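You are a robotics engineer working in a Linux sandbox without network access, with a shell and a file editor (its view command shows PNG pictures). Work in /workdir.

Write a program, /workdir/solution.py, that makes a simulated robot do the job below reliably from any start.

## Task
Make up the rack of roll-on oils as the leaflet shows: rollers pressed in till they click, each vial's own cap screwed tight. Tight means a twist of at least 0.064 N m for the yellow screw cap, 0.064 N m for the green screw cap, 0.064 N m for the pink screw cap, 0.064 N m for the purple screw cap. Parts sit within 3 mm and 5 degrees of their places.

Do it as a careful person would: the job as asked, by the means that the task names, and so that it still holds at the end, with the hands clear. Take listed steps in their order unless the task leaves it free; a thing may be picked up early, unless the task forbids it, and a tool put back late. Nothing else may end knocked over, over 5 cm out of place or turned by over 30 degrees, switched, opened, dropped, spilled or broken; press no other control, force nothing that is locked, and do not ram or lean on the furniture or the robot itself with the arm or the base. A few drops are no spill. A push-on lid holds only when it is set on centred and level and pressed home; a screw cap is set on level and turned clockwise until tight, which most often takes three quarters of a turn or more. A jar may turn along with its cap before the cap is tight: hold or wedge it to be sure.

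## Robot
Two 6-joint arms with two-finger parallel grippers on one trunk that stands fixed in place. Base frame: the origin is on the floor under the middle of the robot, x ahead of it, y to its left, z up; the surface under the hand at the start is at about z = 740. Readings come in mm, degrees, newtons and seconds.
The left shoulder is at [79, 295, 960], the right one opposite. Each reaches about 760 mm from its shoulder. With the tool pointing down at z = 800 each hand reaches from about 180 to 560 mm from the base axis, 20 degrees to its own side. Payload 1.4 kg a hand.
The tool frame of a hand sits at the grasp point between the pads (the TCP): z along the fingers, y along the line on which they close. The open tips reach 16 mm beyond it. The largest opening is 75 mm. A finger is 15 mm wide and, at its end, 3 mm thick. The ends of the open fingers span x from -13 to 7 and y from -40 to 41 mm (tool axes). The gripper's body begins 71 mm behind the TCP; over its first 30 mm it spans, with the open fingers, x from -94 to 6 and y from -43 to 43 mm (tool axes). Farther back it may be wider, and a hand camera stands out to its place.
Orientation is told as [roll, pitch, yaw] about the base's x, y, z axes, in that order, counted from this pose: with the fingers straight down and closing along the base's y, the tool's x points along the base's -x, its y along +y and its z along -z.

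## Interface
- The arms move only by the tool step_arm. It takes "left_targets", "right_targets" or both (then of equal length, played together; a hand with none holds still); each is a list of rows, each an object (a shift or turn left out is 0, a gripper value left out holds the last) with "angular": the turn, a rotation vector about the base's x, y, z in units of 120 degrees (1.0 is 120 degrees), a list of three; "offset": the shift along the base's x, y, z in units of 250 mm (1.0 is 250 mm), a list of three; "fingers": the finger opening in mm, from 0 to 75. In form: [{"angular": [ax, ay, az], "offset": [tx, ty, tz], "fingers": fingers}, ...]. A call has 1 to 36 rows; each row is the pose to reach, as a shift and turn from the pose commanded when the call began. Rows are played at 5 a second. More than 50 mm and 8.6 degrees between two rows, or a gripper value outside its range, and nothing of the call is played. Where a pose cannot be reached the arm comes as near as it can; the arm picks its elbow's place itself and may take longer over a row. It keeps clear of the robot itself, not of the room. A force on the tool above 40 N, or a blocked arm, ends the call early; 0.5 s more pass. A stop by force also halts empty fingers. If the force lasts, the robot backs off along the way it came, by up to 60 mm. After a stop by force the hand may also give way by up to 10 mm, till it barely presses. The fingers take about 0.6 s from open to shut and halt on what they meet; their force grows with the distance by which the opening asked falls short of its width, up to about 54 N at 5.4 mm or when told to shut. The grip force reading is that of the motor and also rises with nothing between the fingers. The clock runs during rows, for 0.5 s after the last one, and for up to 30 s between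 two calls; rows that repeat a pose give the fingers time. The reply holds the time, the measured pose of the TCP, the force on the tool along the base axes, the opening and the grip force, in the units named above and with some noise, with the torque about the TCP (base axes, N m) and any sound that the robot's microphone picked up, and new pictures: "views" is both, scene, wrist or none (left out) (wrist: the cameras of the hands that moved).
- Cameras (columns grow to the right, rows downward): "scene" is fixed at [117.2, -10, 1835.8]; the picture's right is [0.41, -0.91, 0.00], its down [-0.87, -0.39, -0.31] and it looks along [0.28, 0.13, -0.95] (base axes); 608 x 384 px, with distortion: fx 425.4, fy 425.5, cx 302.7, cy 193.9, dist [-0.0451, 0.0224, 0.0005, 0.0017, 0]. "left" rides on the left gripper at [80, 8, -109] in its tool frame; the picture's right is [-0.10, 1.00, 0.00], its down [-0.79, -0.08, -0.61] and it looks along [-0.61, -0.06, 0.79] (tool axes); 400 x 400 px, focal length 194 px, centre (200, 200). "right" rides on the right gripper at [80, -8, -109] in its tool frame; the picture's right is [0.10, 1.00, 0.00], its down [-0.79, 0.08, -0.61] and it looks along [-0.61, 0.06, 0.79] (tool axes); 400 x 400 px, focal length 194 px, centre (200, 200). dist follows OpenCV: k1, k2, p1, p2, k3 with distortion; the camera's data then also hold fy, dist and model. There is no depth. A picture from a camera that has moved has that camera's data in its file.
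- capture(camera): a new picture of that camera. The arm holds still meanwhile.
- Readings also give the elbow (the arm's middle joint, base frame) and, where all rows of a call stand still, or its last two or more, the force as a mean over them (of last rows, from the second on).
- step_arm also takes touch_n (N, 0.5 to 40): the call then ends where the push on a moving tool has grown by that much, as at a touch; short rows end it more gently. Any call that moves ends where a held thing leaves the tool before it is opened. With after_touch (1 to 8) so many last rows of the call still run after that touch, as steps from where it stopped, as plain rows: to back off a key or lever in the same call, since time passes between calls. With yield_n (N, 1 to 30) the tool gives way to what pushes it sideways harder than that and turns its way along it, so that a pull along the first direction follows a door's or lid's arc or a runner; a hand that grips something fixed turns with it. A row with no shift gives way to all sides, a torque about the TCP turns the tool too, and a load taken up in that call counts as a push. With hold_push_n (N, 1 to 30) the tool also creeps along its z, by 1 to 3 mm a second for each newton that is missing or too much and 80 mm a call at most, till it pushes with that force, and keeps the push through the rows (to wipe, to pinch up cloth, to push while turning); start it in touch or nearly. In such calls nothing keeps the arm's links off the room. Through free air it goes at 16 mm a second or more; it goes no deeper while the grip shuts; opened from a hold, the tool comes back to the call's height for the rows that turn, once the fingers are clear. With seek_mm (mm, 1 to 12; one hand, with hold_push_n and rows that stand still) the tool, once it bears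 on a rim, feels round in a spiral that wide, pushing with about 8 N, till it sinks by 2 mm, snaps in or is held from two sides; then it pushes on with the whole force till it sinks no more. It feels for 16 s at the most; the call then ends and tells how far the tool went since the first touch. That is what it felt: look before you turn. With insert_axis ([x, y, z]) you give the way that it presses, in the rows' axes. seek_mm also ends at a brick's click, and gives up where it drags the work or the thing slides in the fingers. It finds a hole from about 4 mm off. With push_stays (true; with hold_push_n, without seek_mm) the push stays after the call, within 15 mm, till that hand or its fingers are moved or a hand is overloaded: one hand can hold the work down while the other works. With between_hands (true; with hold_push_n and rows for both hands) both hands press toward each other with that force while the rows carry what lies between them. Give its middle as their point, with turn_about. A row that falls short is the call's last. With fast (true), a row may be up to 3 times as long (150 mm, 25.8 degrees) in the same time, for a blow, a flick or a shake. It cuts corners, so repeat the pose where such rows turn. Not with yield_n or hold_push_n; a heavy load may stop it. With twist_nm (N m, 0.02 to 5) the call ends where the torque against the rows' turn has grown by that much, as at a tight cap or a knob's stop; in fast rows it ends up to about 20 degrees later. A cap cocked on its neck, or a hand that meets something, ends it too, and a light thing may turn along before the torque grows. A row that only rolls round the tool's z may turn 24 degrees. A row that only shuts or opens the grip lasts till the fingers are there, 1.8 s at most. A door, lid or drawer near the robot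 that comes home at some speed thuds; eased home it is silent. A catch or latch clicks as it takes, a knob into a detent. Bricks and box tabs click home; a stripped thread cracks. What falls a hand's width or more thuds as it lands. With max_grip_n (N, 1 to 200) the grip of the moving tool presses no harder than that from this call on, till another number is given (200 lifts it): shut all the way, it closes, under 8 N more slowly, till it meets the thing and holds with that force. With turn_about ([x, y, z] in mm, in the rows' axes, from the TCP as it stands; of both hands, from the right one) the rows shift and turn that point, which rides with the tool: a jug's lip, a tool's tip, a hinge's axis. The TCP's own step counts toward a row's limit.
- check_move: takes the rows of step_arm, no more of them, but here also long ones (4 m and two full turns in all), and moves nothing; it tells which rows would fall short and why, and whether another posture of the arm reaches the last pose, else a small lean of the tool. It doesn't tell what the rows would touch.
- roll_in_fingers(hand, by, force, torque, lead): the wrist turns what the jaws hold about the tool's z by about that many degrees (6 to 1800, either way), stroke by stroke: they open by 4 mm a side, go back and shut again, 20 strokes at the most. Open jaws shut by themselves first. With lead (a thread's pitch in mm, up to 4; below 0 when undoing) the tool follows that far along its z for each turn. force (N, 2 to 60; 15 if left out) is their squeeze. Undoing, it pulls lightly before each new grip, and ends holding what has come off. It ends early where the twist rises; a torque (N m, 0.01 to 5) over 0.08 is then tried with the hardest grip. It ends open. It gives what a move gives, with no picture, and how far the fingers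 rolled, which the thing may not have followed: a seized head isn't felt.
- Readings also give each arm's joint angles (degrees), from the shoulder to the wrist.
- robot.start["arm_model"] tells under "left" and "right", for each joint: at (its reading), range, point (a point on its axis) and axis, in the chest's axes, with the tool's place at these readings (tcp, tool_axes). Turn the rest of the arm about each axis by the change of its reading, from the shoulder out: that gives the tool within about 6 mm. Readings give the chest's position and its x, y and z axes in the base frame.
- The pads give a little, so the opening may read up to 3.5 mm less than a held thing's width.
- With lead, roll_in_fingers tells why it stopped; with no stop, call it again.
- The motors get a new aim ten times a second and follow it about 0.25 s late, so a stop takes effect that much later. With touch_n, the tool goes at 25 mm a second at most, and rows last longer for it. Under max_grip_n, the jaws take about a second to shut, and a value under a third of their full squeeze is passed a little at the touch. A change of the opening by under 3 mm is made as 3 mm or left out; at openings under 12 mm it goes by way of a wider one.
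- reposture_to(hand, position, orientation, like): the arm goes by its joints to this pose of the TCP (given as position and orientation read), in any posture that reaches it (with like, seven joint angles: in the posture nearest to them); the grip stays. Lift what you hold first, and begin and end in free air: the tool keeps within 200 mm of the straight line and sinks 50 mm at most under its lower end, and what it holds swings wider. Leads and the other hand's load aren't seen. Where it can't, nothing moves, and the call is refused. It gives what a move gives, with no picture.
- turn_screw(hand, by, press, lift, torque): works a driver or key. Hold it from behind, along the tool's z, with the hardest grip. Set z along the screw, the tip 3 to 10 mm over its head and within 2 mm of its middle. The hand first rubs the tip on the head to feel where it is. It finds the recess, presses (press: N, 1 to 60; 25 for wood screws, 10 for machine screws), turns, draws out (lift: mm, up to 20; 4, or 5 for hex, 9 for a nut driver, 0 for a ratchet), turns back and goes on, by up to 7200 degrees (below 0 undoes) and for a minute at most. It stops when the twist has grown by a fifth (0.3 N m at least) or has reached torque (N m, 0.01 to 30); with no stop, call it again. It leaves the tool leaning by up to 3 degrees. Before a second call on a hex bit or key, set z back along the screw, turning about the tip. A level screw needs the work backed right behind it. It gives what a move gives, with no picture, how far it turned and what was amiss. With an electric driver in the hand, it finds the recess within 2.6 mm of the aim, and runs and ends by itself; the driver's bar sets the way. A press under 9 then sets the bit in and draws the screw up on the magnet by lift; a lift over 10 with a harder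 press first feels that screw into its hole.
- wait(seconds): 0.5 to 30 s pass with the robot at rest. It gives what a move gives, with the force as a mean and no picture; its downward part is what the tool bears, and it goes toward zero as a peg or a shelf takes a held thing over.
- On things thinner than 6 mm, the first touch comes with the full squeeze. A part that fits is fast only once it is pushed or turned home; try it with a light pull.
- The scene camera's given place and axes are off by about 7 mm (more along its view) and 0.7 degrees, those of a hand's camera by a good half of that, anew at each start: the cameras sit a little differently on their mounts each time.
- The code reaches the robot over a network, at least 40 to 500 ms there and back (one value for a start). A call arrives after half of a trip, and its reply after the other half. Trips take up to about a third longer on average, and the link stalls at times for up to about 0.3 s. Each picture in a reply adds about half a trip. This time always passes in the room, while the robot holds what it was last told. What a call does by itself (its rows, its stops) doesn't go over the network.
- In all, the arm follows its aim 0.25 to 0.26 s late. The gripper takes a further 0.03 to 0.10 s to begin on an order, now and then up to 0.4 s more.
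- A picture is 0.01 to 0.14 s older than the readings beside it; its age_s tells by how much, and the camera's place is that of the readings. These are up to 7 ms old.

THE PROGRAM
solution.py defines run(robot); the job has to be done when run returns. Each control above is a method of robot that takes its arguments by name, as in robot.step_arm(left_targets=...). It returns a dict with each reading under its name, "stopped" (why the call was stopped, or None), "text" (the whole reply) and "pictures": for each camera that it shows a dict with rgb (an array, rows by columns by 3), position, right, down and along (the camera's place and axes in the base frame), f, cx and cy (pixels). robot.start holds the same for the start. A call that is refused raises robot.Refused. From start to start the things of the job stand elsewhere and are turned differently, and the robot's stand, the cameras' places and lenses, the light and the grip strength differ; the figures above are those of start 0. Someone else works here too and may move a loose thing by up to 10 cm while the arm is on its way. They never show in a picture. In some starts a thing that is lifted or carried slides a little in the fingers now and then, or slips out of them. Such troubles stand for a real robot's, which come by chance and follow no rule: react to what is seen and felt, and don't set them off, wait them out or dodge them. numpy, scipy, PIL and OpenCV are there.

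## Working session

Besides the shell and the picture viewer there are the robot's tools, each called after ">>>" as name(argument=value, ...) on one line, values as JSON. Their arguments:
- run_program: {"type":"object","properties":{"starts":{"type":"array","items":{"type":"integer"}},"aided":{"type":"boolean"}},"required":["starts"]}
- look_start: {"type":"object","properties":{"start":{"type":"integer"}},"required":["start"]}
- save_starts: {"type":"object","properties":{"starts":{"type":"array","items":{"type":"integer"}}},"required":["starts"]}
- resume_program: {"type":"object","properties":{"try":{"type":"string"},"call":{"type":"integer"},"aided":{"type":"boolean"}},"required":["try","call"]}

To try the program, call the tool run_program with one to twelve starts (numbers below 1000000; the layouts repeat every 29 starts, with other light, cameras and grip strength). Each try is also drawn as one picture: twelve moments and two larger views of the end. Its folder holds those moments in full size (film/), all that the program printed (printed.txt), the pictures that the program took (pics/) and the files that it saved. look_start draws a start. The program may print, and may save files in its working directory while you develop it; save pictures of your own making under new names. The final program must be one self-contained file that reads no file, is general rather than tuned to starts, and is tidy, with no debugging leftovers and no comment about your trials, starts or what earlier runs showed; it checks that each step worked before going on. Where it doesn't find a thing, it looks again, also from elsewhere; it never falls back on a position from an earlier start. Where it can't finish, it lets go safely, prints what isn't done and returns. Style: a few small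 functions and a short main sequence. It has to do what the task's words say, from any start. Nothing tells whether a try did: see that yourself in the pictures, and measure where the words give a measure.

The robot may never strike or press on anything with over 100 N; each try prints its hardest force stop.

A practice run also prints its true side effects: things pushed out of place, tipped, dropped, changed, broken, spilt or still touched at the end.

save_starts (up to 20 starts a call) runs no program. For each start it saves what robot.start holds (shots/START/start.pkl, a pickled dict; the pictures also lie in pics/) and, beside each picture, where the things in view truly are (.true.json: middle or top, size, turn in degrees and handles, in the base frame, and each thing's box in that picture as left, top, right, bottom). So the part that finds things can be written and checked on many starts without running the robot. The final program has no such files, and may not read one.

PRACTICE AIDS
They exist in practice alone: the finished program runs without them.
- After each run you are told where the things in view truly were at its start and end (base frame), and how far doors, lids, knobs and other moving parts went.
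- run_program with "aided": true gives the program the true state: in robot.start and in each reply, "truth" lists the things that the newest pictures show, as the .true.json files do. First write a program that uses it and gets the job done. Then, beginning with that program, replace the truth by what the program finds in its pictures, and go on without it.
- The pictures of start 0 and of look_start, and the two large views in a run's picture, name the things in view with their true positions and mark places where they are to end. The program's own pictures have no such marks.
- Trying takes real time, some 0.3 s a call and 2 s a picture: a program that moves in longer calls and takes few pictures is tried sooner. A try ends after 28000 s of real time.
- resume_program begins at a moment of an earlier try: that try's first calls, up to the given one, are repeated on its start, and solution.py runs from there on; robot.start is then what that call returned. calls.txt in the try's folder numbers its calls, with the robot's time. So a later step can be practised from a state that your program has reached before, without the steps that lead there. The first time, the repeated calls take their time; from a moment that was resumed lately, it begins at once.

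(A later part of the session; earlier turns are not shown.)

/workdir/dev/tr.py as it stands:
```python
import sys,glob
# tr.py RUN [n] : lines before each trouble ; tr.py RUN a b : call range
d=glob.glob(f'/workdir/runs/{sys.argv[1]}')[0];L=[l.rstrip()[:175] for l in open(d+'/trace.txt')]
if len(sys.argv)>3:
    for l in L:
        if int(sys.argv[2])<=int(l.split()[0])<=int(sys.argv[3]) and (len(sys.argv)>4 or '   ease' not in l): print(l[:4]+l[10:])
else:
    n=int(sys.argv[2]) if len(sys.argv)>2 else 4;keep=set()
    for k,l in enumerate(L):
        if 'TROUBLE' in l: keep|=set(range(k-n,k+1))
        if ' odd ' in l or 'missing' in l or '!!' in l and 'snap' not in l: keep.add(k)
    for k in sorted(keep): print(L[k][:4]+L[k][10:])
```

>>> run_program(starts=[35,37,38,39,40,41,42,43,44,45,46,47], aided=true)

```text
start 35: the program ran to its end; ended at 936 s after 401 calls; force stops 0; side effects: oil yellow roller is still touched; picture: runs/027_start35/film.png
truly, at the start (base frame, mm): bamboo base middle [395.0, 86.0, 763.0], turned 104.0 degrees; hole plate middle [545.0, -10.0, 756.0], turned -90.0 degrees; yellow oil vial middle [510.0, 157.0, 786.0], turned -78.0 degrees; green oil vial middle [476.0, 245.0, 786.0], turned 12.0 degrees; pink oil vial middle [562.0, 219.0, 786.0], turned 92.0 degrees; purple oil vial middle [427.0, 362.0, 754.0], turned 2.0 degrees; roller insert middle [599.0, -128.0, 760.0], turned 159.0 degrees; yellow screw cap middle [502.0, -329.0, 763.0], turned 45.0 degrees; roller insert middle [602.0, 81.0, 760.0], turned -103.0 degrees; green screw cap middle [552.0, -389.0, 753.0], turned 0.0 degrees; roller insert middle [475.0, -262.0, 760.0], turned 89.0 degrees; pink screw cap middle [651.0, -292.0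, 753.0], turned -92.0 degrees; roller insert middle [400.0, -201.0, 760.0], turned 156.0 degrees; purple screw cap middle [288.0, -303.0, 754.0], turned 95.0 degrees; oil board middle [505.0, -20.0, 744.0], turned -90.0 degrees; roller block middle [560.0, -248.0, 755.0], turned -90.0 degrees
truly, at the end (base frame, mm): bamboo base middle [396.0, 85.0, 763.0], turned 104.0 degrees; hole plate middle [396.0, 86.0, 778.0], turned -76.0 degrees; yellow oil vial middle [417.0, 4.0, 792.0], turned -101.0 degrees; green oil vial middle [402.0, 59.0, 792.0], turned -26.0 degrees; pink oil vial middle [388.0, 113.0, 792.0], turned 61.0 degrees; purple oil vial middle [375.0, 167.0, 792.0], turned -14.0 degrees; roller insert middle [388.0, 110.0, 952.0], turned -162.0 degrees; yellow screw cap middle [502.0, -329.0, 763.0], turned 45.0 degrees; roller insert middle [602.0, 81.0, 760.0], turned -103.0 degrees; green screw cap middle [552.0, -389.0, 753.0], turned 0.0 degrees; roller insert middle [402.0, 59.0, 832.0], turned 125.0 degrees; pink screw cap middle [651.0, -292.0, 753.0], turned -92.0 degrees; roller insert middle [417.0, 4.0, 832.0], turned -174.0 degrees; purple screw cap middle [288.0, -303.0, 754.0], turned 95.0 degrees; oil board middle [505.0, -20.0, 744.0], turned -90.0 degrees; roller block middle [560.0, -248.0, 755.0], turned -90.0 degrees
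Trouble: the base is no longer where it was.
Trouble: the base is no longer where it was.
Trouble: the base is no longer where it was.
Trouble: the base is no longer where it was.
Trouble: the base is no longer where it was.
calls 401 t 935 cpu 63 MB 299

start 37: the program ran to its end; ended at 1547 s after 579 calls; force stops 0; side effects: none; picture: runs/027_start37/film.png
truly, at the start (base frame, mm): bamboo base middle [458.0, 70.0, 763.0], turned -92.0 degrees; hole plate middle [558.0, 77.0, 756.0], turned -92.0 degrees; yellow oil vial middle [352.0, 270.0, 754.0], turned 88.0 degrees; green oil vial middle [478.0, 398.0, 786.0], turned -16.0 degrees; pink oil vial middle [623.0, 337.0, 786.0], turned -150.0 degrees; purple oil vial middle [450.0, 322.0, 786.0], turned 147.0 degrees; roller insert middle [529.0, -88.0, 757.0], turned 88.0 degrees; yellow screw cap middle [496.0, -253.0, 763.0], turned -98.0 degrees; roller insert middle [610.0, 42.0, 760.0], turned -89.0 degrees; green screw cap middle [500.0, -139.0, 763.0], turned 26.0 degrees; roller insert middle [397.0, -89.0, 760.0], turned 81.0 degrees; pink screw cap middle [498.0, -82.0, 763.0], turned -120.0 degrees; roller insert middle [470.0, -203.0, 760.0], turned 53.0 degrees; purple screw cap middle [319.0, -165.0, 754.0], turned 178.0 degrees; oil board middle [518.0, 68.0, 744.0], turned -92.0 degrees
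truly, at the end (base frame, mm): bamboo base middle [460.0, 71.0, 763.0], turned -93.0 degrees; hole plate middle [460.0, 72.0, 778.0], turned -93.0 degrees; yellow oil vial middle [464.0, 156.0, 792.0], turned 128.0 degrees; green oil vial middle [461.0, 100.0, 792.0], turned 100.0 degrees; pink oil vial middle [458.0, 44.0, 792.0], turned 30.0 degrees; purple oil vial middle [455.0, -12.0, 792.0], turned -132.0 degrees; yellow screw cap middle [464.0, 156.0, 833.0], turned -43.0 degrees; roller insert middle [455.0, -12.0, 832.0], turned 37.0 degrees; green screw cap middle [461.0, 100.0, 833.0], turned 59.0 degrees; pink screw cap middle [458.0, 44.0, 833.0], turned -90.0 degrees; purple screw cap middle [455.0, -12.0, 833.0], turned 123.0 degrees
The rack is made up.
calls 579 t 1547 cpu 73 MB 439

start 38: the program ran to its end; ended at 1417 s after 598 calls; force stops 0; side effects: none; picture: runs/027_start38/film.png
truly, at the start (base frame, mm): bamboo base middle [445.0, 80.0, 763.0], turned -90.0 degrees; hole plate middle [545.0, 90.0, 756.0], turned -90.0 degrees; yellow oil vial middle [525.0, 260.0, 786.0], turned -90.0 degrees; green oil vial middle [450.0, 298.0, 786.0], turned -166.0 degrees; pink oil vial middle [520.0, 363.0, 786.0], turned -145.0 degrees; purple oil vial middle [412.0, 418.0, 786.0], turned -14.0 degrees; roller insert middle [614.0, 44.0, 760.0], turned 69.0 degrees; yellow screw cap middle [653.0, -215.0, 753.0], turned 93.0 degrees; roller insert middle [637.0, 175.0, 751.0], turned 126.0 degrees; green screw cap middle [447.0, -104.0, 763.0], turned -141.0 degrees; roller insert middle [511.0, -106.0, 760.0], turned -93.0 degrees; pink screw cap middle [514.0, -236.0, 763.0], turned -25.0 degrees; roller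 insert middle [521.0, -176.0, 757.0], turned 86.0 degrees; purple screw cap middle [301.0, -138.0, 754.0], turned -86.0 degrees; oil board middle [505.0, 80.0, 744.0], turned -90.0 degrees
truly, at the end (base frame, mm): bamboo base middle [447.0, 83.0, 763.0], turned -91.0 degrees; hole plate middle [447.0, 83.0, 778.0], turned -91.0 degrees; yellow oil vial middle [447.0, 168.0, 792.0], turned 74.0 degrees; green oil vial middle [447.0, 112.0, 792.0], turned -13.0 degrees; pink oil vial middle [445.0, 56.0, 792.0], turned -26.0 degrees; purple oil vial middle [445.0, -2.0, 792.0], turned 136.0 degrees; yellow screw cap middle [447.0, 168.0, 833.0], turned 154.0 degrees; green screw cap middle [447.0, 112.0, 833.0], turned -116.0 degrees; pink screw cap middle [445.0, 56.0, 833.0], turned -12.0 degrees; purple screw cap middle [445.0, -1.0, 833.0], turned -42.0 degrees
Trouble: the plate is no longer where it was.
The rack is made up.
calls 598 t 1417 cpu 83 MB 304

start 39: the program ran to its end; ended at 1407 s after 667 calls; force stops 0; side effects: none; picture: runs/027_start39/film.png
truly, at the start (base frame, mm): bamboo base middle [445.0, 180.0, 763.0], turned -90.0 degrees; hole plate middle [586.0, 289.0, 756.0], turned 65.0 degrees; yellow oil vial middle [449.0, 490.0, 786.0], turned 76.0 degrees; green oil vial middle [446.0, 341.0, 786.0], turned 16.0 degrees; pink oil vial middle [596.0, 449.0, 786.0], turned -167.0 degrees; purple oil vial middle [388.0, 384.0, 786.0], turned 110.0 degrees; roller insert middle [634.0, -11.0, 751.0], turned -97.0 degrees; yellow screw cap middle [623.0, -75.0, 763.0], turned -16.0 degrees; roller insert middle [650.0, 48.0, 751.0], turned 174.0 degrees; green screw cap middle [409.0, -6.0, 763.0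], turned -35.0 degrees; roller insert middle [552.0, -157.0, 760.0], turned 111.0 degrees; pink screw cap middle [466.0, -194.0, 753.0], turned -10.0 degrees; roller insert middle [521.0, -17.0, 760.0], turned 2.0 degrees; purple screw cap middle [350.0, -64.0, 754.0], turned -90.0 degrees
truly, at the end (base frame, mm): bamboo base middle [447.0, 180.0, 763.0], turned -91.0 degrees; hole plate middle [446.0, 181.0, 778.0], turned 89.0 degrees; yellow oil vial middle [448.0, 266.0, 792.0], turned -139.0 degrees; green oil vial middle [447.0, 210.0, 792.0], turned 148.0 degrees; pink oil vial middle [445.0, 153.0, 792.0], turned -38.0 degrees; purple oil vial middle [444.0, 98.0, 792.0], turned -131.0 degrees; yellow screw cap middle [448.0, 266.0, 833.0], turned 51.0 degrees; green screw cap middle [447.0, 210.0, 833.0], turned -36.0 degrees; pink screw cap middle [445.0, 153.0, 833.0], turned 172.0 degrees; purple screw cap middle [444.0, 98.0, 833.0], turned -86.0 degrees
Trouble: the fingers met something on their way to the roller.
Trouble: the base is no longer where it was.
Trouble: the base is no longer where it was.
The rack is made up.
calls 667 t 1407 cpu 81 MB 297

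start 40: the program ran to its end; ended at 1244 s after 549 calls; force stops 0; side effects: none; picture: runs/027_start40/film.png
truly, at the start (base frame, mm): bamboo base middle [445.0, 130.0, 763.0], turned -90.0 degrees; hole plate middle [545.0, 140.0, 756.0], turned -90.0 degrees; yellow oil vial middle [334.0, 246.0, 754.0], turned -93.0 degrees; green oil vial middle [446.0, 462.0, 786.0], turned -114.0 degrees; pink oil vial middle [677.0, 344.0, 754.0], turned -87.0 degrees; purple oil vial middle [387.0, 297.0, 786.0], turned 71.0 degrees; roller insert middle [609.0, 55.0, 760.0], turned 31.0 degrees; yellow screw cap middle [479.0, -88.0, 763.0], turned -7.0 degrees; roller insert middle [534.0, -88.0, 760.0], turned 119.0 degrees; green screw cap middle [490.0, -45.0, 763.0], turned -90.0 degrees; roller insert middle [555.0, -201.0, 760.0], turned 88.0 degrees; pink screw cap middle [613.0, -119.0, 763.0], turned -19.0 degrees; roller insert middle [507.0, -224.0, 748.0], turned 24.0 degrees; purple screw cap middle [408.0, -86.0, 763.0], turned 176.0 degrees; oil board middle [505.0, 130.0, 744.0], turned -90.0 degrees
truly, at the end (base frame, mm): bamboo base middle [445.0, 130.0, 763.0], turned -90.0 degrees; hole plate middle [445.0, 129.0, 778.0], turned -90.0 degrees; yellow oil vial middle [446.0, 213.0, 792.0], turned -166.0 degrees; green oil vial middle [446.0, 158.0, 792.0], turned -152.0 degrees; pink oil vial middle [445.0, 102.0, 792.0], turned -90.0 degrees; purple oil vial middle [444.0, 45.0, 792.0], turned 27.0 degrees; roller insert middle [445.0, 102.0, 832.0], turned 39.0 degrees; yellow screw cap middle [479.0, -88.0, 763.0], turned -7.0 degrees; roller insert middle [534.0, -88.0, 760.0], turned 119.0 degrees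; green screw cap middle [490.0, -45.0, 763.0], turned -90.0 degrees; roller insert middle [446.0, 158.0, 832.0], turned 74.0 degrees; pink screw cap middle [613.0, -119.0, 763.0], turned -19.0 degrees; roller insert middle [446.0, 213.0, 832.0], turned -111.0 degrees; purple screw cap middle [408.0, -86.0, 763.0], turned 176.0 degrees; oil board middle [505.0, 130.0, 744.0], turned -90.0 degrees; roller block middle [560.0, -98.0, 755.0], turned -90.0 degrees
Trouble: the roller is no longer where it was.
Trouble: the roller does not click into the purple vial.
Trouble: the roller does not click into the purple vial.
Trouble: the roller does not click into the purple vial.
Trouble: the roller does not click into the purple vial.
calls 549 t 1244 cpu 104 MB 375

start 41: the program ran to its end; ended at 1395 s after 629 calls; force stops 0; side effects: none; picture: runs/027_start41/film.png
truly, at the start (base frame, mm): bamboo base middle [445.0, 80.0, 763.0], turned -90.0 degrees; hole plate middle [545.0, 90.0, 756.0], turned -90.0 degrees; yellow oil vial middle [462.0, 395.0, 786.0], turned 69.0 degrees; green oil vial middle [423.0, 335.0, 786.0], turned -33.0 degrees; pink oil vial middle [616.0, 318.0, 786.0], turned 42.0 degrees; purple oil vial middle [340.0, 274.0, 754.0], turned -91.0 degrees; roller insert middle [615.0, 77.0, 760.0], turned 108.0 degrees; yellow screw cap middle [654.0, -217.0, 753.0], turned 92.0 degrees; roller insert middle [546.0, -48.0, 760.0], turned -95.0 degrees; green screw cap middle [659.0, -148.0, 753.0], turned -98.0 degrees; roller insert middle [487.0, -236.0, 760.0], turned 96.0 degrees; pink screw cap middle [494.0, -70.0, 763.0], turned -66.0 degrees; roller insert middle [505.0, -159.0, 760.0], turned -78.0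 degrees; purple screw cap middle [403.0, -258.0, 763.0], turned 49.0 degrees; oil board middle [505.0, 80.0, 744.0], turned -90.0 degrees
truly, at the end (base frame, mm): bamboo base middle [446.0, 83.0, 763.0], turned -91.0 degrees; hole plate middle [446.0, 83.0, 778.0], turned -91.0 degrees; yellow oil vial middle [447.0, 168.0, 792.0], turned -148.0 degrees; green oil vial middle [446.0, 112.0, 792.0], turned 101.0 degrees; pink oil vial middle [445.0, 56.0, 792.0], turned -177.0 degrees; purple oil vial middle [444.0, 0.0, 792.0], turned -116.0 degrees; yellow screw cap middle [447.0, 168.0, 833.0], turned -107.0 degrees; green screw cap middle [446.0, 112.0, 833.0], turned -50.0 degrees; pink screw cap middle [445.0, 56.0, 833.0], turned -74.0 degrees; purple screw cap middle [444.0, 0.0, 833.0], turned 53.0 degrees
The rack is made up.
calls 629 t 1394 cpu 86 MB 274

start 42: the program ran to its end; ended at 1479 s after 637 calls; force stops 0; side effects: none; picture: runs/027_start42/film.png
truly, at the start (base frame, mm): bamboo base middle [445.0, 80.0, 763.0], turned -90.0 degrees; hole plate middle [545.0, 90.0, 756.0], turned -90.0 degrees; yellow oil vial middle [462.0, 261.0, 786.0], turned 69.0 degrees; green oil vial middle [448.0, 396.0, 786.0], turned 45.0 degrees; pink oil vial middle [578.0, 352.0, 786.0], turned -142.0 degrees; purple oil vial middle [347.0, 128.0, 754.0], turned 96.0 degrees; roller insert middle [674.0, 56.0, 748.0], turned 159.0 degrees; yellow screw cap middle [511.0, -100.0, 763.0], turned 176.0 degrees; roller insert middle [600.0, 96.0, 760.0], turned 55.0 degrees; green screw cap middle [387.0, -46.0, 763.0], turned -11.0 degrees; pink screw cap middle [461.0, -248.0, 763.0], turned -8.0 degrees; roller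 insert middle [453.0, -76.0, 760.0], turned 131.0 degrees; purple screw cap middle [432.0, -148.0, 763.0], turned 44.0 degrees; oil board middle [505.0, 80.0, 744.0], turned -90.0 degrees; roller block middle [560.0, -148.0, 755.0], turned -90.0 degrees
truly, at the end (base frame, mm): bamboo base middle [446.0, 82.0, 763.0], turned -91.0 degrees; hole plate middle [446.0, 82.0, 778.0], turned -91.0 degrees; yellow oil vial middle [446.0, 167.0, 792.0], turned -152.0 degrees; green oil vial middle [446.0, 111.0, 792.0], turned 156.0 degrees; pink oil vial middle [445.0, 55.0, 792.0], turned -8.0 degrees; purple oil vial middle [445.0, -1.0, 792.0], turned 8.0 degrees; green screw cap middle [446.0, 111.0, 833.0], turned 66.0 degrees; pink screw cap middle [445.0, 55.0, 833.0], turned 30.0 degrees; purple screw cap middle [445.0, -1.0, 833.0], turned 36.0 degrees
Trouble: the plate is no longer where it was.
The rack is made up.
calls 637 t 1479 cpu 101 MB 425

start 43: the program ran to its end; ended at 1346 s after 572 calls; force stops 0; side effects: none; picture: runs/027_start43/film.png
truly, at the start (base frame, mm): bamboo base middle [445.0, 80.0, 763.0], turned -90.0 degrees; hole plate middle [545.0, 90.0, 756.0], turned -90.0 degrees; yellow oil vial middle [453.0, 236.0, 786.0], turned -55.0 degrees; green oil vial middle [465.0, 365.0, 786.0], turned 48.0 degrees; pink oil vial middle [607.0, 394.0, 786.0], turned 158.0 degrees; purple oil vial middle [403.0, 387.0, 786.0], turned -26.0 degrees; roller insert middle [643.0, 208.0, 751.0], turned 145.0 degrees; yellow screw cap middle [496.0, -294.0, 753.0], turned -174.0 degrees; roller insert middle [619.0, -3.0, 760.0], turned 76.0 degrees; green screw cap middle [486.0, -219.0, 763.0], turned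 93.0 degrees; roller insert middle [597.0, -248.0, 760.0], turned 11.0 degrees; pink screw cap middle [467.0, -171.0, 763.0], turned 166.0 degrees; roller insert middle [542.0, -244.0, 760.0], turned 39.0 degrees; purple screw cap middle [251.0, -117.0, 754.0], turned 85.0 degrees; roller block middle [560.0, -148.0, 755.0], turned -90.0 degrees; oil board middle [505.0, 80.0, 744.0], turned -90.0 degrees
truly, at the end (base frame, mm): bamboo base middle [446.0, 81.0, 763.0], turned -91.0 degrees; hole plate middle [446.0, 82.0, 778.0], turned -91.0 degrees; yellow oil vial middle [448.0, 166.0, 792.0], turned 110.0 degrees; green oil vial middle [446.0, 110.0, 792.0], turned 165.0 degrees; pink oil vial middle [446.0, 54.0, 792.0], turned -34.0 degrees; purple oil vial middle [443.0, -1.0, 792.0], turned 101.0 degrees; roller insert middle [443.0, -1.0, 832.0], turned -89.0 degrees; yellow screw cap middle [448.0, 166.0, 833.0], turned -50.0 degrees; green screw cap middle [446.0, 110.0, 833.0], turned 98.0 degrees; pink screw cap middle [446.0, 54.0, 833.0], turned -159.0 degrees; purple screw cap middle [443.0, -1.0, 833.0], turned 54.0 degrees
Trouble: the plate is no longer where it was.
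The rack is made up.
calls 572 t 1346 cpu 74 MB 296

start 44: the program ran to its end; ended at 1515 s after 621 calls; force stops 0; side effects: none; picture: runs/027_start44/film.png
truly, at the start (base frame, mm): bamboo base middle [445.0, 80.0, 763.0], turned -90.0 degrees; hole plate middle [545.0, 90.0, 756.0], turned -90.0 degrees; yellow oil vial middle [487.0, 247.0, 786.0], turned -141.0 degrees; green oil vial middle [410.0, 336.0, 786.0], turned -22.0 degrees; pink oil vial middle [546.0, 342.0, 786.0], turned 39.0 degrees; purple oil vial middle [338.0, 184.0, 754.0], turned -85.0 degrees; roller insert middle [647.0, 73.0, 751.0], turned -115.0 degrees; yellow screw cap middle [656.0, -209.0, 753.0], turned 95.0 degrees; roller insert middle [636.0, 34.0, 751.0], turned -137.0 degrees; green screw cap middle [474.0, -219.0, 763.0], turned -73.0 degrees; roller insert middle [526.0, -50.0, 760.0], turned -18.0 degrees; pink screw cap middle [476.0, -99.0, 763.0], turned -167.0 degrees; roller insert middle [599.0, -259.0, 760.0], turned -63.0 degrees; purple screw cap middle [408.0, -286.0, 753.0], turned 2.0 degrees; oil board middle [505.0, 80.0, 744.0], turned -90.0 degrees
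truly, at the end (base frame, mm): bamboo base middle [447.0, 81.0, 763.0], turned -91.0 degrees; hole plate middle [447.0, 81.0, 778.0], turned -91.0 degrees; yellow oil vial middle [448.0, 165.0, 792.0], turned 41.0 degrees; green oil vial middle [447.0, 110.0, 792.0], turned 98.0 degrees; pink oil vial middle [446.0, 54.0, 792.0], turned 150.0 degrees; purple oil vial middle [445.0, -2.0, 792.0], turned -145.0 degrees; roller insert middle [445.0, -2.0, 832.0], turned -48.0 degrees; yellow screw cap middle [448.0, 165.0, 833.0], turned -110.0 degrees; green screw cap middle [447.0, 110.0, 833.0], turned -66.0 degrees; pink screw cap middle [446.0, 54.0, 833.0], turned -166.0 degrees; purple screw cap middle [445.0, -2.0, 833.0], turned 48.0 degrees
The rack is made up.
calls 621 t 1515 cpu 81 MB 288

start 45: the program ran to its end; ended at 1177 s after 528 calls; force stops 0; side effects: none; picture: runs/027_start45/film.png
truly, at the start (base frame, mm): bamboo base middle [445.0, 30.0, 763.0], turned -90.0 degrees; hole plate middle [609.0, 123.0, 756.0], turned 99.0 degrees; yellow oil vial middle [452.0, 343.0, 786.0], turned -22.0 degrees; green oil vial middle [524.0, 200.0, 786.0], turned 98.0 degrees; pink oil vial middle [549.0, 322.0, 786.0], turned 13.0 degrees; purple oil vial middle [526.0, 108.0, 786.0], turned -115.0 degrees; roller insert middle [601.0, -164.0, 757.0], turned -93.0 degrees; yellow screw cap middle [622.0, -212.0, 763.0], turned -80.0 degrees; roller insert middle [595.0, -23.0, 760.0], turned 28.0 degrees; green screw cap middle [354.0, -127.0, 753.0], turned -95.0 degrees; roller insert middle [514.0, -162.0, 760.0], turned -133.0 degrees; pink screw cap middle [390.0, -90.0, 763.0], turned -88.0 degrees; roller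 insert middle [517.0, -263.0, 760.0], turned -105.0 degrees; purple screw cap middle [458.0, -293.0, 763.0], turned 172.0 degrees; roller block middle [560.0, -198.0, 755.0], turned -90.0 degrees; oil board middle [505.0, 30.0, 744.0], turned -90.0 degrees
truly, at the end (base frame, mm): bamboo base middle [446.0, 34.0, 763.0], turned -91.0 degrees; hole plate middle [445.0, 34.0, 778.0], turned 89.0 degrees; yellow oil vial middle [448.0, 119.0, 792.0], turned 103.0 degrees; green oil vial middle [446.0, 63.0, 792.0], turned -122.0 degrees; pink oil vial middle [445.0, 6.0, 792.0], turned 136.0 degrees; purple oil vial middle [443.0, -50.0, 792.0], turned 18.0 degrees; yellow screw cap middle [448.0, 119.0, 833.0], turned -67.0 degrees; green screw cap middle [446.0, 63.0, 833.0], turned -58.0 degrees; pink screw cap middle [445.0, 6.0, 833.0], turned -92.0 degrees; purple screw cap middle [443.0, -50.0, 833.0], turned -175.0 degrees
The rack is made up.
calls 528 t 1177 cpu 65 MB 385

start 46: the program ran to its end; ended at 1689 s after 711 calls; force stops 0; side effects: none; picture: runs/027_start46/film.png
truly, at the start (base frame, mm): bamboo base middle [479.0, 62.0, 763.0], turned -82.0 degrees; hole plate middle [595.0, 90.0, 756.0], turned -90.0 degrees; yellow oil vial middle [437.0, 234.0, 786.0], turned 29.0 degrees; green oil vial middle [387.0, 333.0, 754.0], turned -86.0 degrees; pink oil vial middle [576.0, 379.0, 786.0], turned -42.0 degrees; purple oil vial middle [526.0, 459.0, 754.0], turned 173.0 degrees; roller insert middle [697.0, 121.0, 749.0], turned 97.0 degrees; yellow screw cap middle [553.0, -241.0, 763.0], turned -97.0 degrees; roller insert middle [582.0, -52.0, 760.0], turned 156.0 degrees; green screw cap middle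 [524.0, -129.0, 763.0], turned 75.0 degrees; roller insert middle [516.0, -194.0, 760.0], turned -123.0 degrees; pink screw cap middle [475.0, -100.0, 763.0], turned -90.0 degrees; roller insert middle [580.0, -115.0, 760.0], turned 140.0 degrees; purple screw cap middle [320.0, -171.0, 754.0], turned 94.0 degrees; oil board middle [555.0, 80.0, 744.0], turned -90.0 degrees
truly, at the end (base frame, mm): bamboo base middle [481.0, 65.0, 763.0], turned -84.0 degrees; hole plate middle [482.0, 65.0, 778.0], turned -84.0 degrees; yellow oil vial middle [472.0, 149.0, 792.0], turned 175.0 degrees; green oil vial middle [478.0, 93.0, 792.0], turned -85.0 degrees; pink oil vial middle [484.0, 37.0, 792.0], turned 70.0 degrees; purple oil vial middle [492.0, -17.0, 792.0], turned -98.0 degrees; roller insert middle [492.0, -17.0, 832.0], turned -34.0 degrees; yellow screw cap middle [471.0, 149.0, 833.0], turned -44.0 degrees; green screw cap middle [478.0, 93.0, 833.0], turned 93.0 degrees; pink screw cap middle [484.0, 37.0, 833.0], turned -105.0 degrees; purple screw cap middle [492.0, -17.0, 833.0], turned 131.0 degrees
The rack is made up.
calls 711 t 1689 cpu 103 MB 389

start 47: the program ran to its end; ended at 1363 s after 556 calls; force stops 0; side effects: none; picture: runs/027_start47/film.png
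truly, at the start (base frame, mm): bamboo base middle [445.0, 130.0, 763.0], turned -90.0 degrees; hole plate middle [545.0, 140.0, 756.0], turned -90.0 degrees; yellow oil vial middle [398.0, 405.0, 786.0], turned -116.0 degrees; green oil vial middle [473.0, 289.0, 786.0], turned -127.0 degrees; pink oil vial middle [595.0, 376.0, 786.0], turned -172.0 degrees; purple oil vial middle [455.0, 463.0, 786.0], turned 80.0 degrees; roller insert middle [593.0, 19.0, 760.0], turned 145.0 degrees; yellow screw cap middle [654.0, -205.0, 753.0], turned -99.0 degrees; roller insert middle [597.0, -81.0, 760.0], turned 22.0 degrees; green screw cap middle [496.0, -77.0, 763.0], turned 80.0 degrees; roller insert middle [324.0, -11.0, 748.0], turned -49.0 degrees; pink screw cap middle [451.0, -22.0, 763.0], turned -8.0 degrees; roller insert middle [528.0, -13.0, 760.0], turned 3.0 degrees; purple screw cap middle [412.0, -157.0, 763.0], turned -156.0 degrees; oil board middle [505.0, 130.0, 744.0], turned -90.0 degrees; roller block middle [560.0, -98.0, 755.0], turned -90.0 degrees
truly, at the end (base frame, mm): bamboo base middle [447.0, 132.0, 763.0], turned -91.0 degrees; hole plate middle [446.0, 133.0, 778.0], turned -91.0 degrees; yellow oil vial middle [448.0, 217.0, 792.0], turned 36.0 degrees; green oil vial middle [446.0, 162.0, 792.0], turned 15.0 degrees; pink oil vial middle [446.0, 106.0, 792.0], turned -29.0 degrees; purple oil vial middle [444.0, 50.0, 792.0], turned -174.0 degrees; yellow screw cap middle [448.0, 217.0, 833.0], turned 2.0 degrees; green screw cap middle [446.0, 162.0, 833.0], turned 79.0 degrees; pink screw cap middle [446.0, 106.0, 833.0], turned 23.0 degrees; purple screw cap middle [444.0, 50.0, 833.0], turned -158.0 degrees
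The rack is made up.
calls 556 t 1362 cpu 71 MB 374
```

```bash
cd /workdir/dev; for s in 35 39 40; do echo "== $s"; python3 tr.py 027_start$s 5; done
```

```text
== 35
 202   locate roller [ 599. -130.  760.] T0 | true T0 err [-0.5 -0.2  0. ] q 0.78
 204     ease [ 593.  -131.2  775.8] off [ 0.2  0.1 -0. ] [-0.   0.  -0.2]
 207   pick opening 15.5 true-est in tool [-1.3  0.9 -0.1] T0/0 sight [-2.  -3.8]
 209   look base [16.  0.] err [-1.4 -0.5]
 211   look base [18.  0.] err [-1.4 -0.4]
 211 TROUBLE the base is no longer where it was.
 254   locate roller [ 600. -130.  760.] T0 | true T0 err [0.2 0.3 0. ] q 0.65
 256     ease [ 593.7 -131.7  775.8] off [ 0.3 -0.3  0.3] [ 0.1 -0.  -0. ]
 259   pick opening 15.4 true-est in tool [-0.1 -0.9 -0.4] T1/0 sight [-1.  -3.8]
 261   look base [17.  0.] err [-1.2  0.1]
 263   look base [16.  0.] err [-1.   0.2]
 263 TROUBLE the base is no longer where it was.
 300   locate roller [ 599. -131.  760.] T0 | true T0 err [-0.3 -0.6  0. ] q 0.71
 302     ease [ 593.2 -132.6  775.8] off [ 0.2 -0.  -0.3] [-0.1  0.  -0.2]
 305   pick opening 15.4 true-est in tool [-0.8 -0.7 -0.6] T0/1 sight [-2.2 -3.8]
 307   look base [18.  0.] err [-1.2  0.2]
 309   look base [21.  0.] err [-1.   0.2]
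 309 TROUBLE the base is no longer where it was.
 346   locate roller [ 599. -130.  760.] T0 | true T0 err [-0.5  0.   0. ] q 0.70
 348     ease [ 593.  -132.   775.8] off [-0.4 -0.2 -0.6] [ 0.   0.1 -0.1]
 351   pick opening 15.4 true-est in tool [-0.2 -1.7  0.9] T0/0 sight [-1.8 -4.5]
 353   look base [16.  0.] err [-1.   0.2]
 355   look base [16.  0.] err [-0.8  0.3]
 355 TROUBLE the base is no longer where it was.
 392   locate roller [ 599. -130.  760.] T0 | true T0 err [-0.4 -0.8  0. ] q 0.62
 394     ease [ 593.1 -131.8  775.8] off [-0.5 -0.5 -0.5] [-0.1 -0.1 -0.1]
 397   pick opening 15.5 true-est in tool [-0.5 -0.4 -0.6] T1/0 sight [-1.  -4.5]
 399   look base [16.  0.] err [-1.  -0.2]
 401   look base [14.  0.] err [-0.3 -0. ]
 401 TROUBLE the base is no longer where it was.
== 39
 131 plan roller left lean 30 cost 0  -> goal
 133   locate roller [523. -13. 760.] T0 | true T0 err [-1.2 -0.9  0. ] q 0.71
 135   locate roller [523. -13. 760.] T0 | true T0 err [-0.9 -0.5  0. ] q 0.74
 137     ease [516.3 -10.7 775.2] off [ 0.7 -1.   3.5] [ 0.  -0.2 -0. ]
 137   pick opening 29.3
 137 TROUBLE the fingers met something on their way to the roller.
 407   release green cap [446.9 212.1 822.6]
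 410   look base [59. 32.] err [-0.6 -0.6]
 410   seated green cap [448. 212. 837.] T0 | true T0 err [-1.3 -1.6  0. ] q 0.95 z 1.0
 412   look base [76.  2.] err [-1.2 -0.2]
 414   look base [81.  2.] err [-1.3 -0.3]
 414 TROUBLE the base is no longer where it was.
 449 SURVEY {'block': [562.0, -44.0, 90.0], 'base': [447.0, 184.0, 270.0], 'board': [506.0, 184.0, -90.0]}
 449   rack ['cap! vial! roller!', 'cap vial! roller!', 'vial! roller!', 'vial! roller!']
 452   look base [78.  2.] err [-1.4 -0.5]
 454   look base [77.  2.] err [-1.4 -0.5]
 454 TROUBLE the base is no longer where it was.
== 40
 275   seated roller [447. 217. 832.] T0 | true T0 err [-0.3 -0.8  0. ] q 0.86 z 0.0
 275 STEP fit_roller green
 275 plan roller right lean 55 cost 0  -> [320. 100. 740.] T0
 278   locate roller [536. -86. 760.] T0 | true T0 err [-1.4 -2.9  0. ] q 0.70
 280   locate roller [536. -86. 760.] T0 | true T0 err [-1.4 -2.9  0. ] q -0.16
 280 TROUBLE the roller is no longer where it was.
 400     ease [445.   46.2 852.5] off [-0.4  0.8 -0. ] [-0.1  0.1  0.1]
 402     press 8 off [-1.3  2.5 -4.6] F [-1.   0.1  6.4]
 403     press 15 off [-1.6  3.5 -5.5] F [-1.   0.6 12.6]
 404     press 21 off [-1.7  4.1 -6.2] F [-0.3  1.3 18.7]
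 405     press 26 off [-2.   5.8 -7.5] F [-0.7 -0.5 23. ]
 408 TROUBLE the roller does not click into the purple vial.
 451     ease [444.9  46.2 852.5] off [-0.7  1.  -0.8] [0.1 0.1 0.2]
 453     press 8 off [-2.8  3.2 -4. ] F [ 2.6 -1.6  7.6]
 454     press 15 off [-3.   4.1 -4.9] F [ 2.3 -0.2 14.8]
 455     press 21 off [-2.8  6.4 -5.4] F [ 1.1 -1.2 19.3]
 456     press 26 off [-4.9  7.4 -7.1] F [-0.3  0.7 23.4]
 459 TROUBLE the roller does not click into the purple vial.
 496     ease [444.9  46.  852.5] off [ 0.5 -0.2  0. ] [ 0.  -0.1 -0. ]
 498     press 8 off [-1.9  2.3 -4.4] F [-1.3  0.2  5.7]
 499     press 15 off [-1.9  2.9 -5.3] F [ 1.1 -0.9 13.9]
 500     press 21 off [-1.8  4.6 -5.8] F [-1.7  0.9 18.3]
 501     press 26 off [-3.1  5.5 -7.9] F [ 0.   0.4 25.3]
 504 TROUBLE the roller does not click into the purple vial.
 541     ease [444.7  46.5 852.5] off [ 0.2  0.7 -0.1] [ 0.   0.1 -0.1]
 543     press 8 off [-2.4  3.2 -3.8] F [-0.1  0.3  6.8]
 544     press 15 off [-2.8  3.4 -4.8] F [ 0.2  0.6 12.5]
 545     press 21 off [-1.9  5.4 -5.3] F [ 1.9 -0.3 17.5]
 546     press 26 off [-4.7  6.4 -7.3] F [ 0.  -0.1 24.1]
 549 TROUBLE the roller does not click into the purple vial.
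```

```bash
cd /workdir/dev; for s in 38 42 43; do echo "== $s"; python3 tr.py 027_start$s 3; done; for s in 37 41 44 45 46 47; do echo "== $s"; python3 tr.py 027_start$s 3; done; cat rp.py cv2_.py; cat src/30_*
```

```text
== 38
  37 plan plate left lean 20 cost 0  -> goal
  40   locate plate [547.  92. 756.] T0 | true T0 err [-0.6  0.2 -0. ] [82. 30.]
  42   locate plate [547.  92. 756.] T0 | true T0 err [-29.6   9.2  -0. ] [2. 1.]
  42 TROUBLE the plate is no longer where it was.
== 42
  37 plan plate left lean 15 cost 0  -> goal
  40   locate plate [547.  90. 756.] T0 | true T0 err [ 0.1 -0.3  0. ] [82. 30.]
  42   locate plate [547.  90. 756.] T0 | true T0 err [  8.1 -63.3  -1. ] [1. 1.]
  42 TROUBLE the plate is no longer where it was.
== 43
  37 plan plate left lean 20 cost 0  -> goal
  40   locate plate [546.  87. 756.] T0 | true T0 err [-0.1  0.1  0. ] [82. 30.]
  42   locate plate [546.  87. 756.] T0 | true T0 err [-19.3 -63.9   0. ] [0. 0.]
  42 TROUBLE the plate is no longer where it was.
== 37
== 41
== 44
== 45
== 46
== 47
from off import *
import glob
class Run:
    def __init__(s,name):
        s.dir=f'/workdir/runs/{name}';D=pickle.load(open(s.dir+'/log.pkl','rb'));s.log,s.first=D['log'],D['first'];s.N={n['call']:n for n in D['notes']}
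        F=sorted(glob.glob(s.dir+'/pics/*.png'),key=lambda f:int(os.path.basename(f).split('_')[0]));F=[f for f in F if not os.path.basename(f).startswith('000')];s.F=dict(zip(sorted(s.N)[::-1],F[::-1]))
    def o(s,call): return s.log[call-s.first]['o']
    def truth(s,call): return s.o(call).get('truth') or []
    def pic(s,call):
        n=s.N[call];f=[s.F[call]]
        p=Picture(n['side'],cv2.imread(f[0])[...,::-1].copy(),n['q'],n['opening'],n['cast']);p.place(n['tool'],n['camera']);p.n=n;p.call=call;return p
    def room(s,call):
        n=s.N[call];c=Calibration()
        for k,B in n['boxes'].items(): c.set_box(k,(*B[:2,3],np.degrees(np.arctan2(B[1,0],B[0,0]))))
        c.plate_seated='plate' not in n['boxes'];r=Room(c);r.leaflet=n['leaflet'];r.parts=[Part(*p) for p in n['parts']];return r
def sheet(ims,cols,out='../view/a.png'):
    while len(ims)%cols: ims.append(ims[0]*0)
    cv2.imwrite(out,np.vstack([np.hstack(ims[k:k+cols]) for k in range(0,len(ims),cols)]))
def label(im,t): im=np.ascontiguousarray(im);cv2.putText(im,t,(3,14),0,.45,(0,255,255),1,cv2.LINE_AA);return im
def bench_of(path):
    class U(pickle.Unpickler):
        def persistent_load(s,k): return None if k in('robot','refused') else getattr(lib,k[6:])
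    return U(open(path,'rb')).load()
if __name__=='__main__':
    ims=[];layers=sys.argv[1].split(',')
    for a in sys.argv[2:]:
        if '_' in a: R=Run(a);continue
        p=R.pic(int(a));ims.append(label(p.rgb[...,::-1],f'{a} {p.cast.round(2)}'))
        if layers!=['-']: ims.append((np.dstack([p.layers[k] for k in (layers*3)[:3]])*255).astype('u1'))
    sheet(ims,4)
from rp import *
# crops of locate pictures with the fitted pose after the locate (next note's parts)
ims=[];S=150
for a in sys.argv[1:]:
    if '_' in a: R=Run(a);continue
    c=int(a);p=R.pic(c);nxt=min([k for k in R.N if k>c and "parts" in R.N[k]] or [c]);room=R.room(nxt);line=[l for l in open(R.dir+'/trace.txt') if int(l.split()[0])==c and 'locate' in l][0]
    at=np.array(line.split('[')[1].split(']')[0].split(),float);part=min([q for q in R.room(c).parts if q.pose is not None],key=lambda q:np.linalg.norm(q.middle-at))
    im,M=cropat(p,at,20 if part.kind=="roller" else 28,S);im=np.clip(im*1.5,0,255).astype('u1');q=min([q for q in room.parts if q.pose is not None],key=lambda q:np.linalg.norm(q.middle-at))
    if np.linalg.norm(q.middle-at)<2: cv2.circle(im,tuple((project(p.camera,q.pose[:3,3])@M[:,:2].T+M[:,2]).round().astype(int)),3,(0,0,255),-1)
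    ims.append(label(im,f'{R.dir.split("start")[1]}:{c}'))
sheet(ims,10)
# ---------------------------------------------------------------- pictures

BOARD_CHROMA, GRIPPER_CHROMA = (-0.25, -0.13), (-0.045, -0.07)


def project(camera, points):
    """The pixels of points, for one camera or many; those behind the camera land far outside the picture."""
    seen = (points - camera[..., None, :3, 3]) @ camera[..., :3, :3]
    return seen[..., :2] / np.maximum(seen[..., 2:], 1.0) * FOCAL + CENTRE


def on_level(camera, pixels, z):
    """Where the rays of pixels meet the height z."""
    pixels = np.asarray(pixels, float)
    rays = np.concatenate([(pixels - CENTRE) / FOCAL, np.ones_like(pixels[..., :1])], -1) @ camera[:3, :3].T
    return camera[:3, 3] + rays * (z - camera[2, 3]) / np.minimum(rays[..., 2:], -1e-3)


def sample(image, pixels, outside=0.0):
    """An image's values at pixels, between the grid points too."""
    flat = pixels.reshape(-1, 2).astype(np.float32)
    rows = np.resize(flat, (len(flat) // 1024 + 1, 1024, 2))
    values = cv2.remap(image, rows, None, cv2.INTER_LINEAR, borderValue=(outside,) * 4)
    return values.reshape(-1, *image.shape[2:])[:len(flat)].reshape(*pixels.shape[:-1], *image.shape[2:])


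def paint(mask, pixels):
    """Fills the convex hull of pixels."""
    hull = cv2.convexHull(np.round(np.clip(pixels.reshape(-1, 2), -2000, 2000) * 8).astype(np.int32))
    cv2.fillConvexPoly(mask, hull, 1, shift=3)


def grow(mask, by):
    return cv2.dilate(mask.astype(np.uint8), cv2.getStructuringElement(cv2.MORPH_ELLIPSE, (2 * by + 1,) * 2))


class Picture:
    """A hand camera's picture with its colour layers, each from 0 to 1."""

    def __init__(self, side, rgb, q, opening, cast):
        self.side, self.q, self.opening = side, q, opening
        self.rgb = rgb
        self.levers = weight_levers(side, q)
        self.camera = self.tool = self.free = self.clear = None
        self.cast = colour_cast(rgb, cast)
        red, blue, self.light = chroma(rgb, self.cast)
        warmth, tint = red + 0.45 * blue, np.hypot(red + 0.03, blue + 0.08)
        self.layers = {
            'board': ramp(red, -0.02, -0.14) * ramp(red, -0.6, -0.45) * ramp(blue, -0.5, -0.35) * ramp(blue, 0.17, 0.07),
            'wood': ramp(red, 0.02, 0.1) * ramp(blue, -0.14, -0.24) * ramp(warmth, 0.16, 0.1) * ramp(warmth, -0.25, -0.1),
            'plate': ramp(warmth, 0.07, 0.13) * ramp(warmth, 0.36, 0.28) * ramp(blue, -0.08, -0.16),
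            'white': ramp(tint, 0.14, 0.05) * ramp(self.light, 3.8, 4.2),
            'oil': ramp(warmth, -0.04, -0.09) * ramp(blue, -0.18, -0.28) * ramp(red, -0.2, -0.1) * ramp(blue, -1.0, -0.75),
            'pale': ramp(red, -0.17, -0.08) * ramp(red, 0.15, 0.08) * ramp(blue, -0.07, -0.13) * ramp(self.light, 3.6, 4.0),
            'glare': ramp(self.light, 5.35, 5.5),
            'yellow': ramp(blue, -0.6, -0.95) * ramp(warmth, -0.08, -0.2) * ramp(red, -0.15, 0.0),
            'green': ramp(red + blue, -0.55, -0.9) * ramp(red, -0.05, -0.25),
            'pink': ramp(red + blue, 0.1, 0.38) * ramp(red - blue, 0.0, 0.15),
            'purple': ramp(blue, 0.02, 0.3) * ramp(blue - red, -0.1, 0.05),
            'dark': ramp(self.light, 4.5, 3.9) * ramp(tint, 0.3, 0.2)}
        self.edges = edge_field(rgb)
        self.layers['band'] = np.maximum.reduce([0.8 * self.layers['white'], *(self.layers[colour] for colour in COLOURS)])

    def place(self, tool, camera, margin=2):
        """Takes note of where the picture was taken and of which pixels the gripper leaves free."""
        self.tool, self.camera = tool, camera
        hidden = np.zeros((PIXELS, PIXELS), np.uint8)
        for finger in project(camera, carry(tool, finger_corners(self.opening))):
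            for section in range(len(finger) - 1):
                paint(hidden, finger[section:section + 2])
        paint(hidden, project(camera, carry(tool, box_corners((-94, 9), (-52, 52), (-64, -135)))))
        self.free = self.clear = 1 - grow(hidden, margin).astype(np.float32)

    def without(self, bodies):
        """The same picture, in which the colours of bodies do not count."""
        hidden, same = np.zeros((PIXELS, PIXELS), np.uint8), copy(self)
        for points in bodies:
            paint(hidden, project(self.camera, points))
        same.free = self.free * (1 - grow(hidden, 1))
        return same


def chroma(rgb, cast):
    """The logarithms of red over green, of blue over green and of the brightness, with the camera's cast taken out."""
    logs = np.log(cv2.GaussianBlur(rgb.astype(np.float32), (0, 0), 0.7) * np.exp([-cast[0], 0, -cast[1]], dtype=np.float32) + 6)
    return logs[..., 0] - logs[..., 1], logs[..., 2] - logs[..., 1], logs.mean(2)


def edge_field(rgb):
    """At each pixel, a vector at twice the angle of the colour's slope, about 1 long on an edge of any contrast."""
    logs = np.log(rgb.astype(np.float32) + 6)
    slope = (cv2.Sobel(logs, -1, 1, 0) + 1j * cv2.Sobel(logs, -1, 0, 1)) / 8
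    doubled = (slope ** 2).mean(2) / (cv2.GaussianBlur((np.abs(slope) ** 2).mean(2), (0, 0), 1.3) + 0.0004)
    return np.dstack([doubled.real, doubled.imag]).astype(np.float32)


def colour_cast(rgb, last):
    """The camera's colour cast: roughly from the grey gripper, then from the board if enough of it shows."""
    gripper = rgb[310:395, 160:240].mean((0, 1)) + 0.1
    cast = rough = np.log(gripper[::2] / gripper[1]) - GRIPPER_CHROMA
    for radius in (0.11, 0.08, 0.06, 0.06):
        red, blue, light = chroma(rgb[:260:2, ::2], cast)
        off = np.dstack([red, blue])[light > 3.5] - BOARD_CHROMA
        near = off[np.linalg.norm(off, axis=1) < radius]
        if len(near) < 800:
            return rough if last is None else last
        cast = cast + near.mean(0)
    return cast


def exact_edges(picture, pixels, normals):
    """Where, near pixels, the colour is half way from one side's to the other's; and how much the sides differ."""
    steps = np.arange(-2.75, 2.8, 0.25)
    colours = sample(picture.rgb.astype(np.float32), pixels[:, None] + steps[:, None] * normals[:, None])
    first, last = colours[:, :3].mean(1, keepdims=True), colours[:, -3:].mean(1, keepdims=True)
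    contrast = ((last - first) ** 2).sum(2)
    share = np.clip(((colours - first) * (last - first)).sum(2) / (contrast + 1), -0.2, 1.2)
    offset = np.clip(2.875 - 0.25 * share.sum(1), -1.5, 1.5)
    return pixels + offset[:, None] * normals, np.sqrt(contrast[:, 0])


def find_edges(picture, layer, pixels, normals, span):
    """Looks along normals for where a layer rises. Gives the edges' pixels and which of them are sound."""
    steps = np.arange(-span - 3, span + 3.1, 0.5)
    sums = np.cumsum(sample(layer, pixels[:, None] + steps[:, None] * normals[:, None]), 1)
    rise = (sums[:, 12:] - sums[:, 6:-6] - sums[:, 6:-6] + sums[:, :-12]) / 6
    offsets = steps[6:-6] + 0.25
    best = np.argmax(rise - 0.25 * np.abs(offsets) / span, 1)
    edges, contrast = exact_edges(picture, pixels + offsets[best, None] * normals, normals)
    inside = ((edges > 3) & (edges < PIXELS - 4)).all(1)
    return edges, (rise[np.arange(len(best)), best] > 0.45) & (contrast > 15) & inside
```

```bash
cd /workdir/dev; python3 rp.py - 027_start35 209 211 027_start39 412 414 027_start40 278 280; python3 tr.py 027_start40 355 410 x | cut -c1-170
```

```text
 355     press 21 off [-0.4  1.1 -0.2] F [ 0.5  0.3 20.5]
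 356   release roller [445.2 161.6 821. ]
 359   look base [58. 32.] err [-0.9 -1. ]
 359   seated roller [447. 161. 832.] T0 | true T0 err [-0.8 -2.   0. ] q 0.87 z -0.5
 359 STEP fit_roller pink
 359 plan roller left lean 40 cost 0  -> [ 320. -100.  740.] T0
 361   locate roller [610.  57. 760.] T0 | true T0 err [-0.8 -2.6  0. ] q 0.60
 363   locate roller [611.  57. 760.] T0 | true T0 err [-0.7 -2.6  0. ] q 0.41
 365     ease [603.4  62.7 773.7] off [-0.3  0.1 -0.7] [ 0.1 -0.  -0.1]
 368   pick opening 15.7 true-est in tool [ 0.3  2.  -1.7] T1/1 sight [  0.6 -27.8]
 370     ease [315.4 -92.  763.3] off [0.3 0.7 0.3] [ 0.2  0.2 -0.1]
 370   release roller [320.2 -99.2 739.2]
 372 plan roller left lean 10 cost 0  -> goal
 374   locate roller [317. -98. 751.] T0 | true T0 err [-2.2 -0.6  0. ] q 0.54
 376   locate roller [317. -98. 751.] T0 | true T0 err [-2.  -0.8  0. ] q 0.57
 378     ease [315.3 -95.4 768. ] off [-0.3  0.1  0.5] [-0.1  0.1  0. ]
 381   pick opening 15.7 true-est in tool [-0.1  1.9 -0.3] T1/1 sight [-0.4 -7.5]
 383   look base [61. 21.] err [-1.  -1.8]
 385   look base [57. 20.] err [-1.  -1.1]
 385   load 15.7 true-est in tool [-1.3  1.6 -0.4] T1/0 sight [-1.2 28.5]
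 385   AIM ERROR roller [ 1.7 -1.3] z 0.6 target [0.1 2.1]
 386     ease [444.  106.8 861.6] off [-1.  -0.4 -0.7] [ 0.1  0.1 -0. ]
 387     ease [444.  106.8 849.6] off [ 0.1 -0.5  1.5] [-0.  -0.  -0.1]
 388     press 8 off [-0.9  0.8  1.2] F [-0.9  0.1  8.5]
 389    !! snap None
 389     press 15 off [-0.7  1.5  0.1] F [ 0.9 -0.7 16.3]
 390     press 21 off [-1.1  1.8 -0.5] F [-1.3  0.4 20.8]
 391   release roller [446.9 106.1 820.8]
 394   look base [57. 19.] err [-0.7 -0.9]
 394   seated roller [447. 105. 832.] T0 | true T0 err [ 0.1 -0.9 -0. ] q 0.86 z 0.5
 394 STEP fit_roller purple
 396   look base [59. 30.] err [-1.2 -1.4]
 398   look base [53. 29.] err [-1.2 -1.1]
 399     ease [445.   46.2 849. ] off [-0.5 -1.4 -0.4] [-0.2  0.1 -0.1]
 400     ease [445.   46.2 852.5] off [-0.4  0.8 -0. ] [-0.1  0.1  0.1]
 402     press 8 off [-1.3  2.5 -4.6] F [-1.   0.1  6.4]
 403     press 15 off [-1.6  3.5 -5.5] F [-1.   0.6 12.6]
 404     press 21 off [-1.7  4.1 -6.2] F [-0.3  1.3 18.7]
 405     press 26 off [-2.   5.8 -7.5] F [-0.7 -0.5 23. ]
 408 TROUBLE the roller does not click into the purple vial.
```

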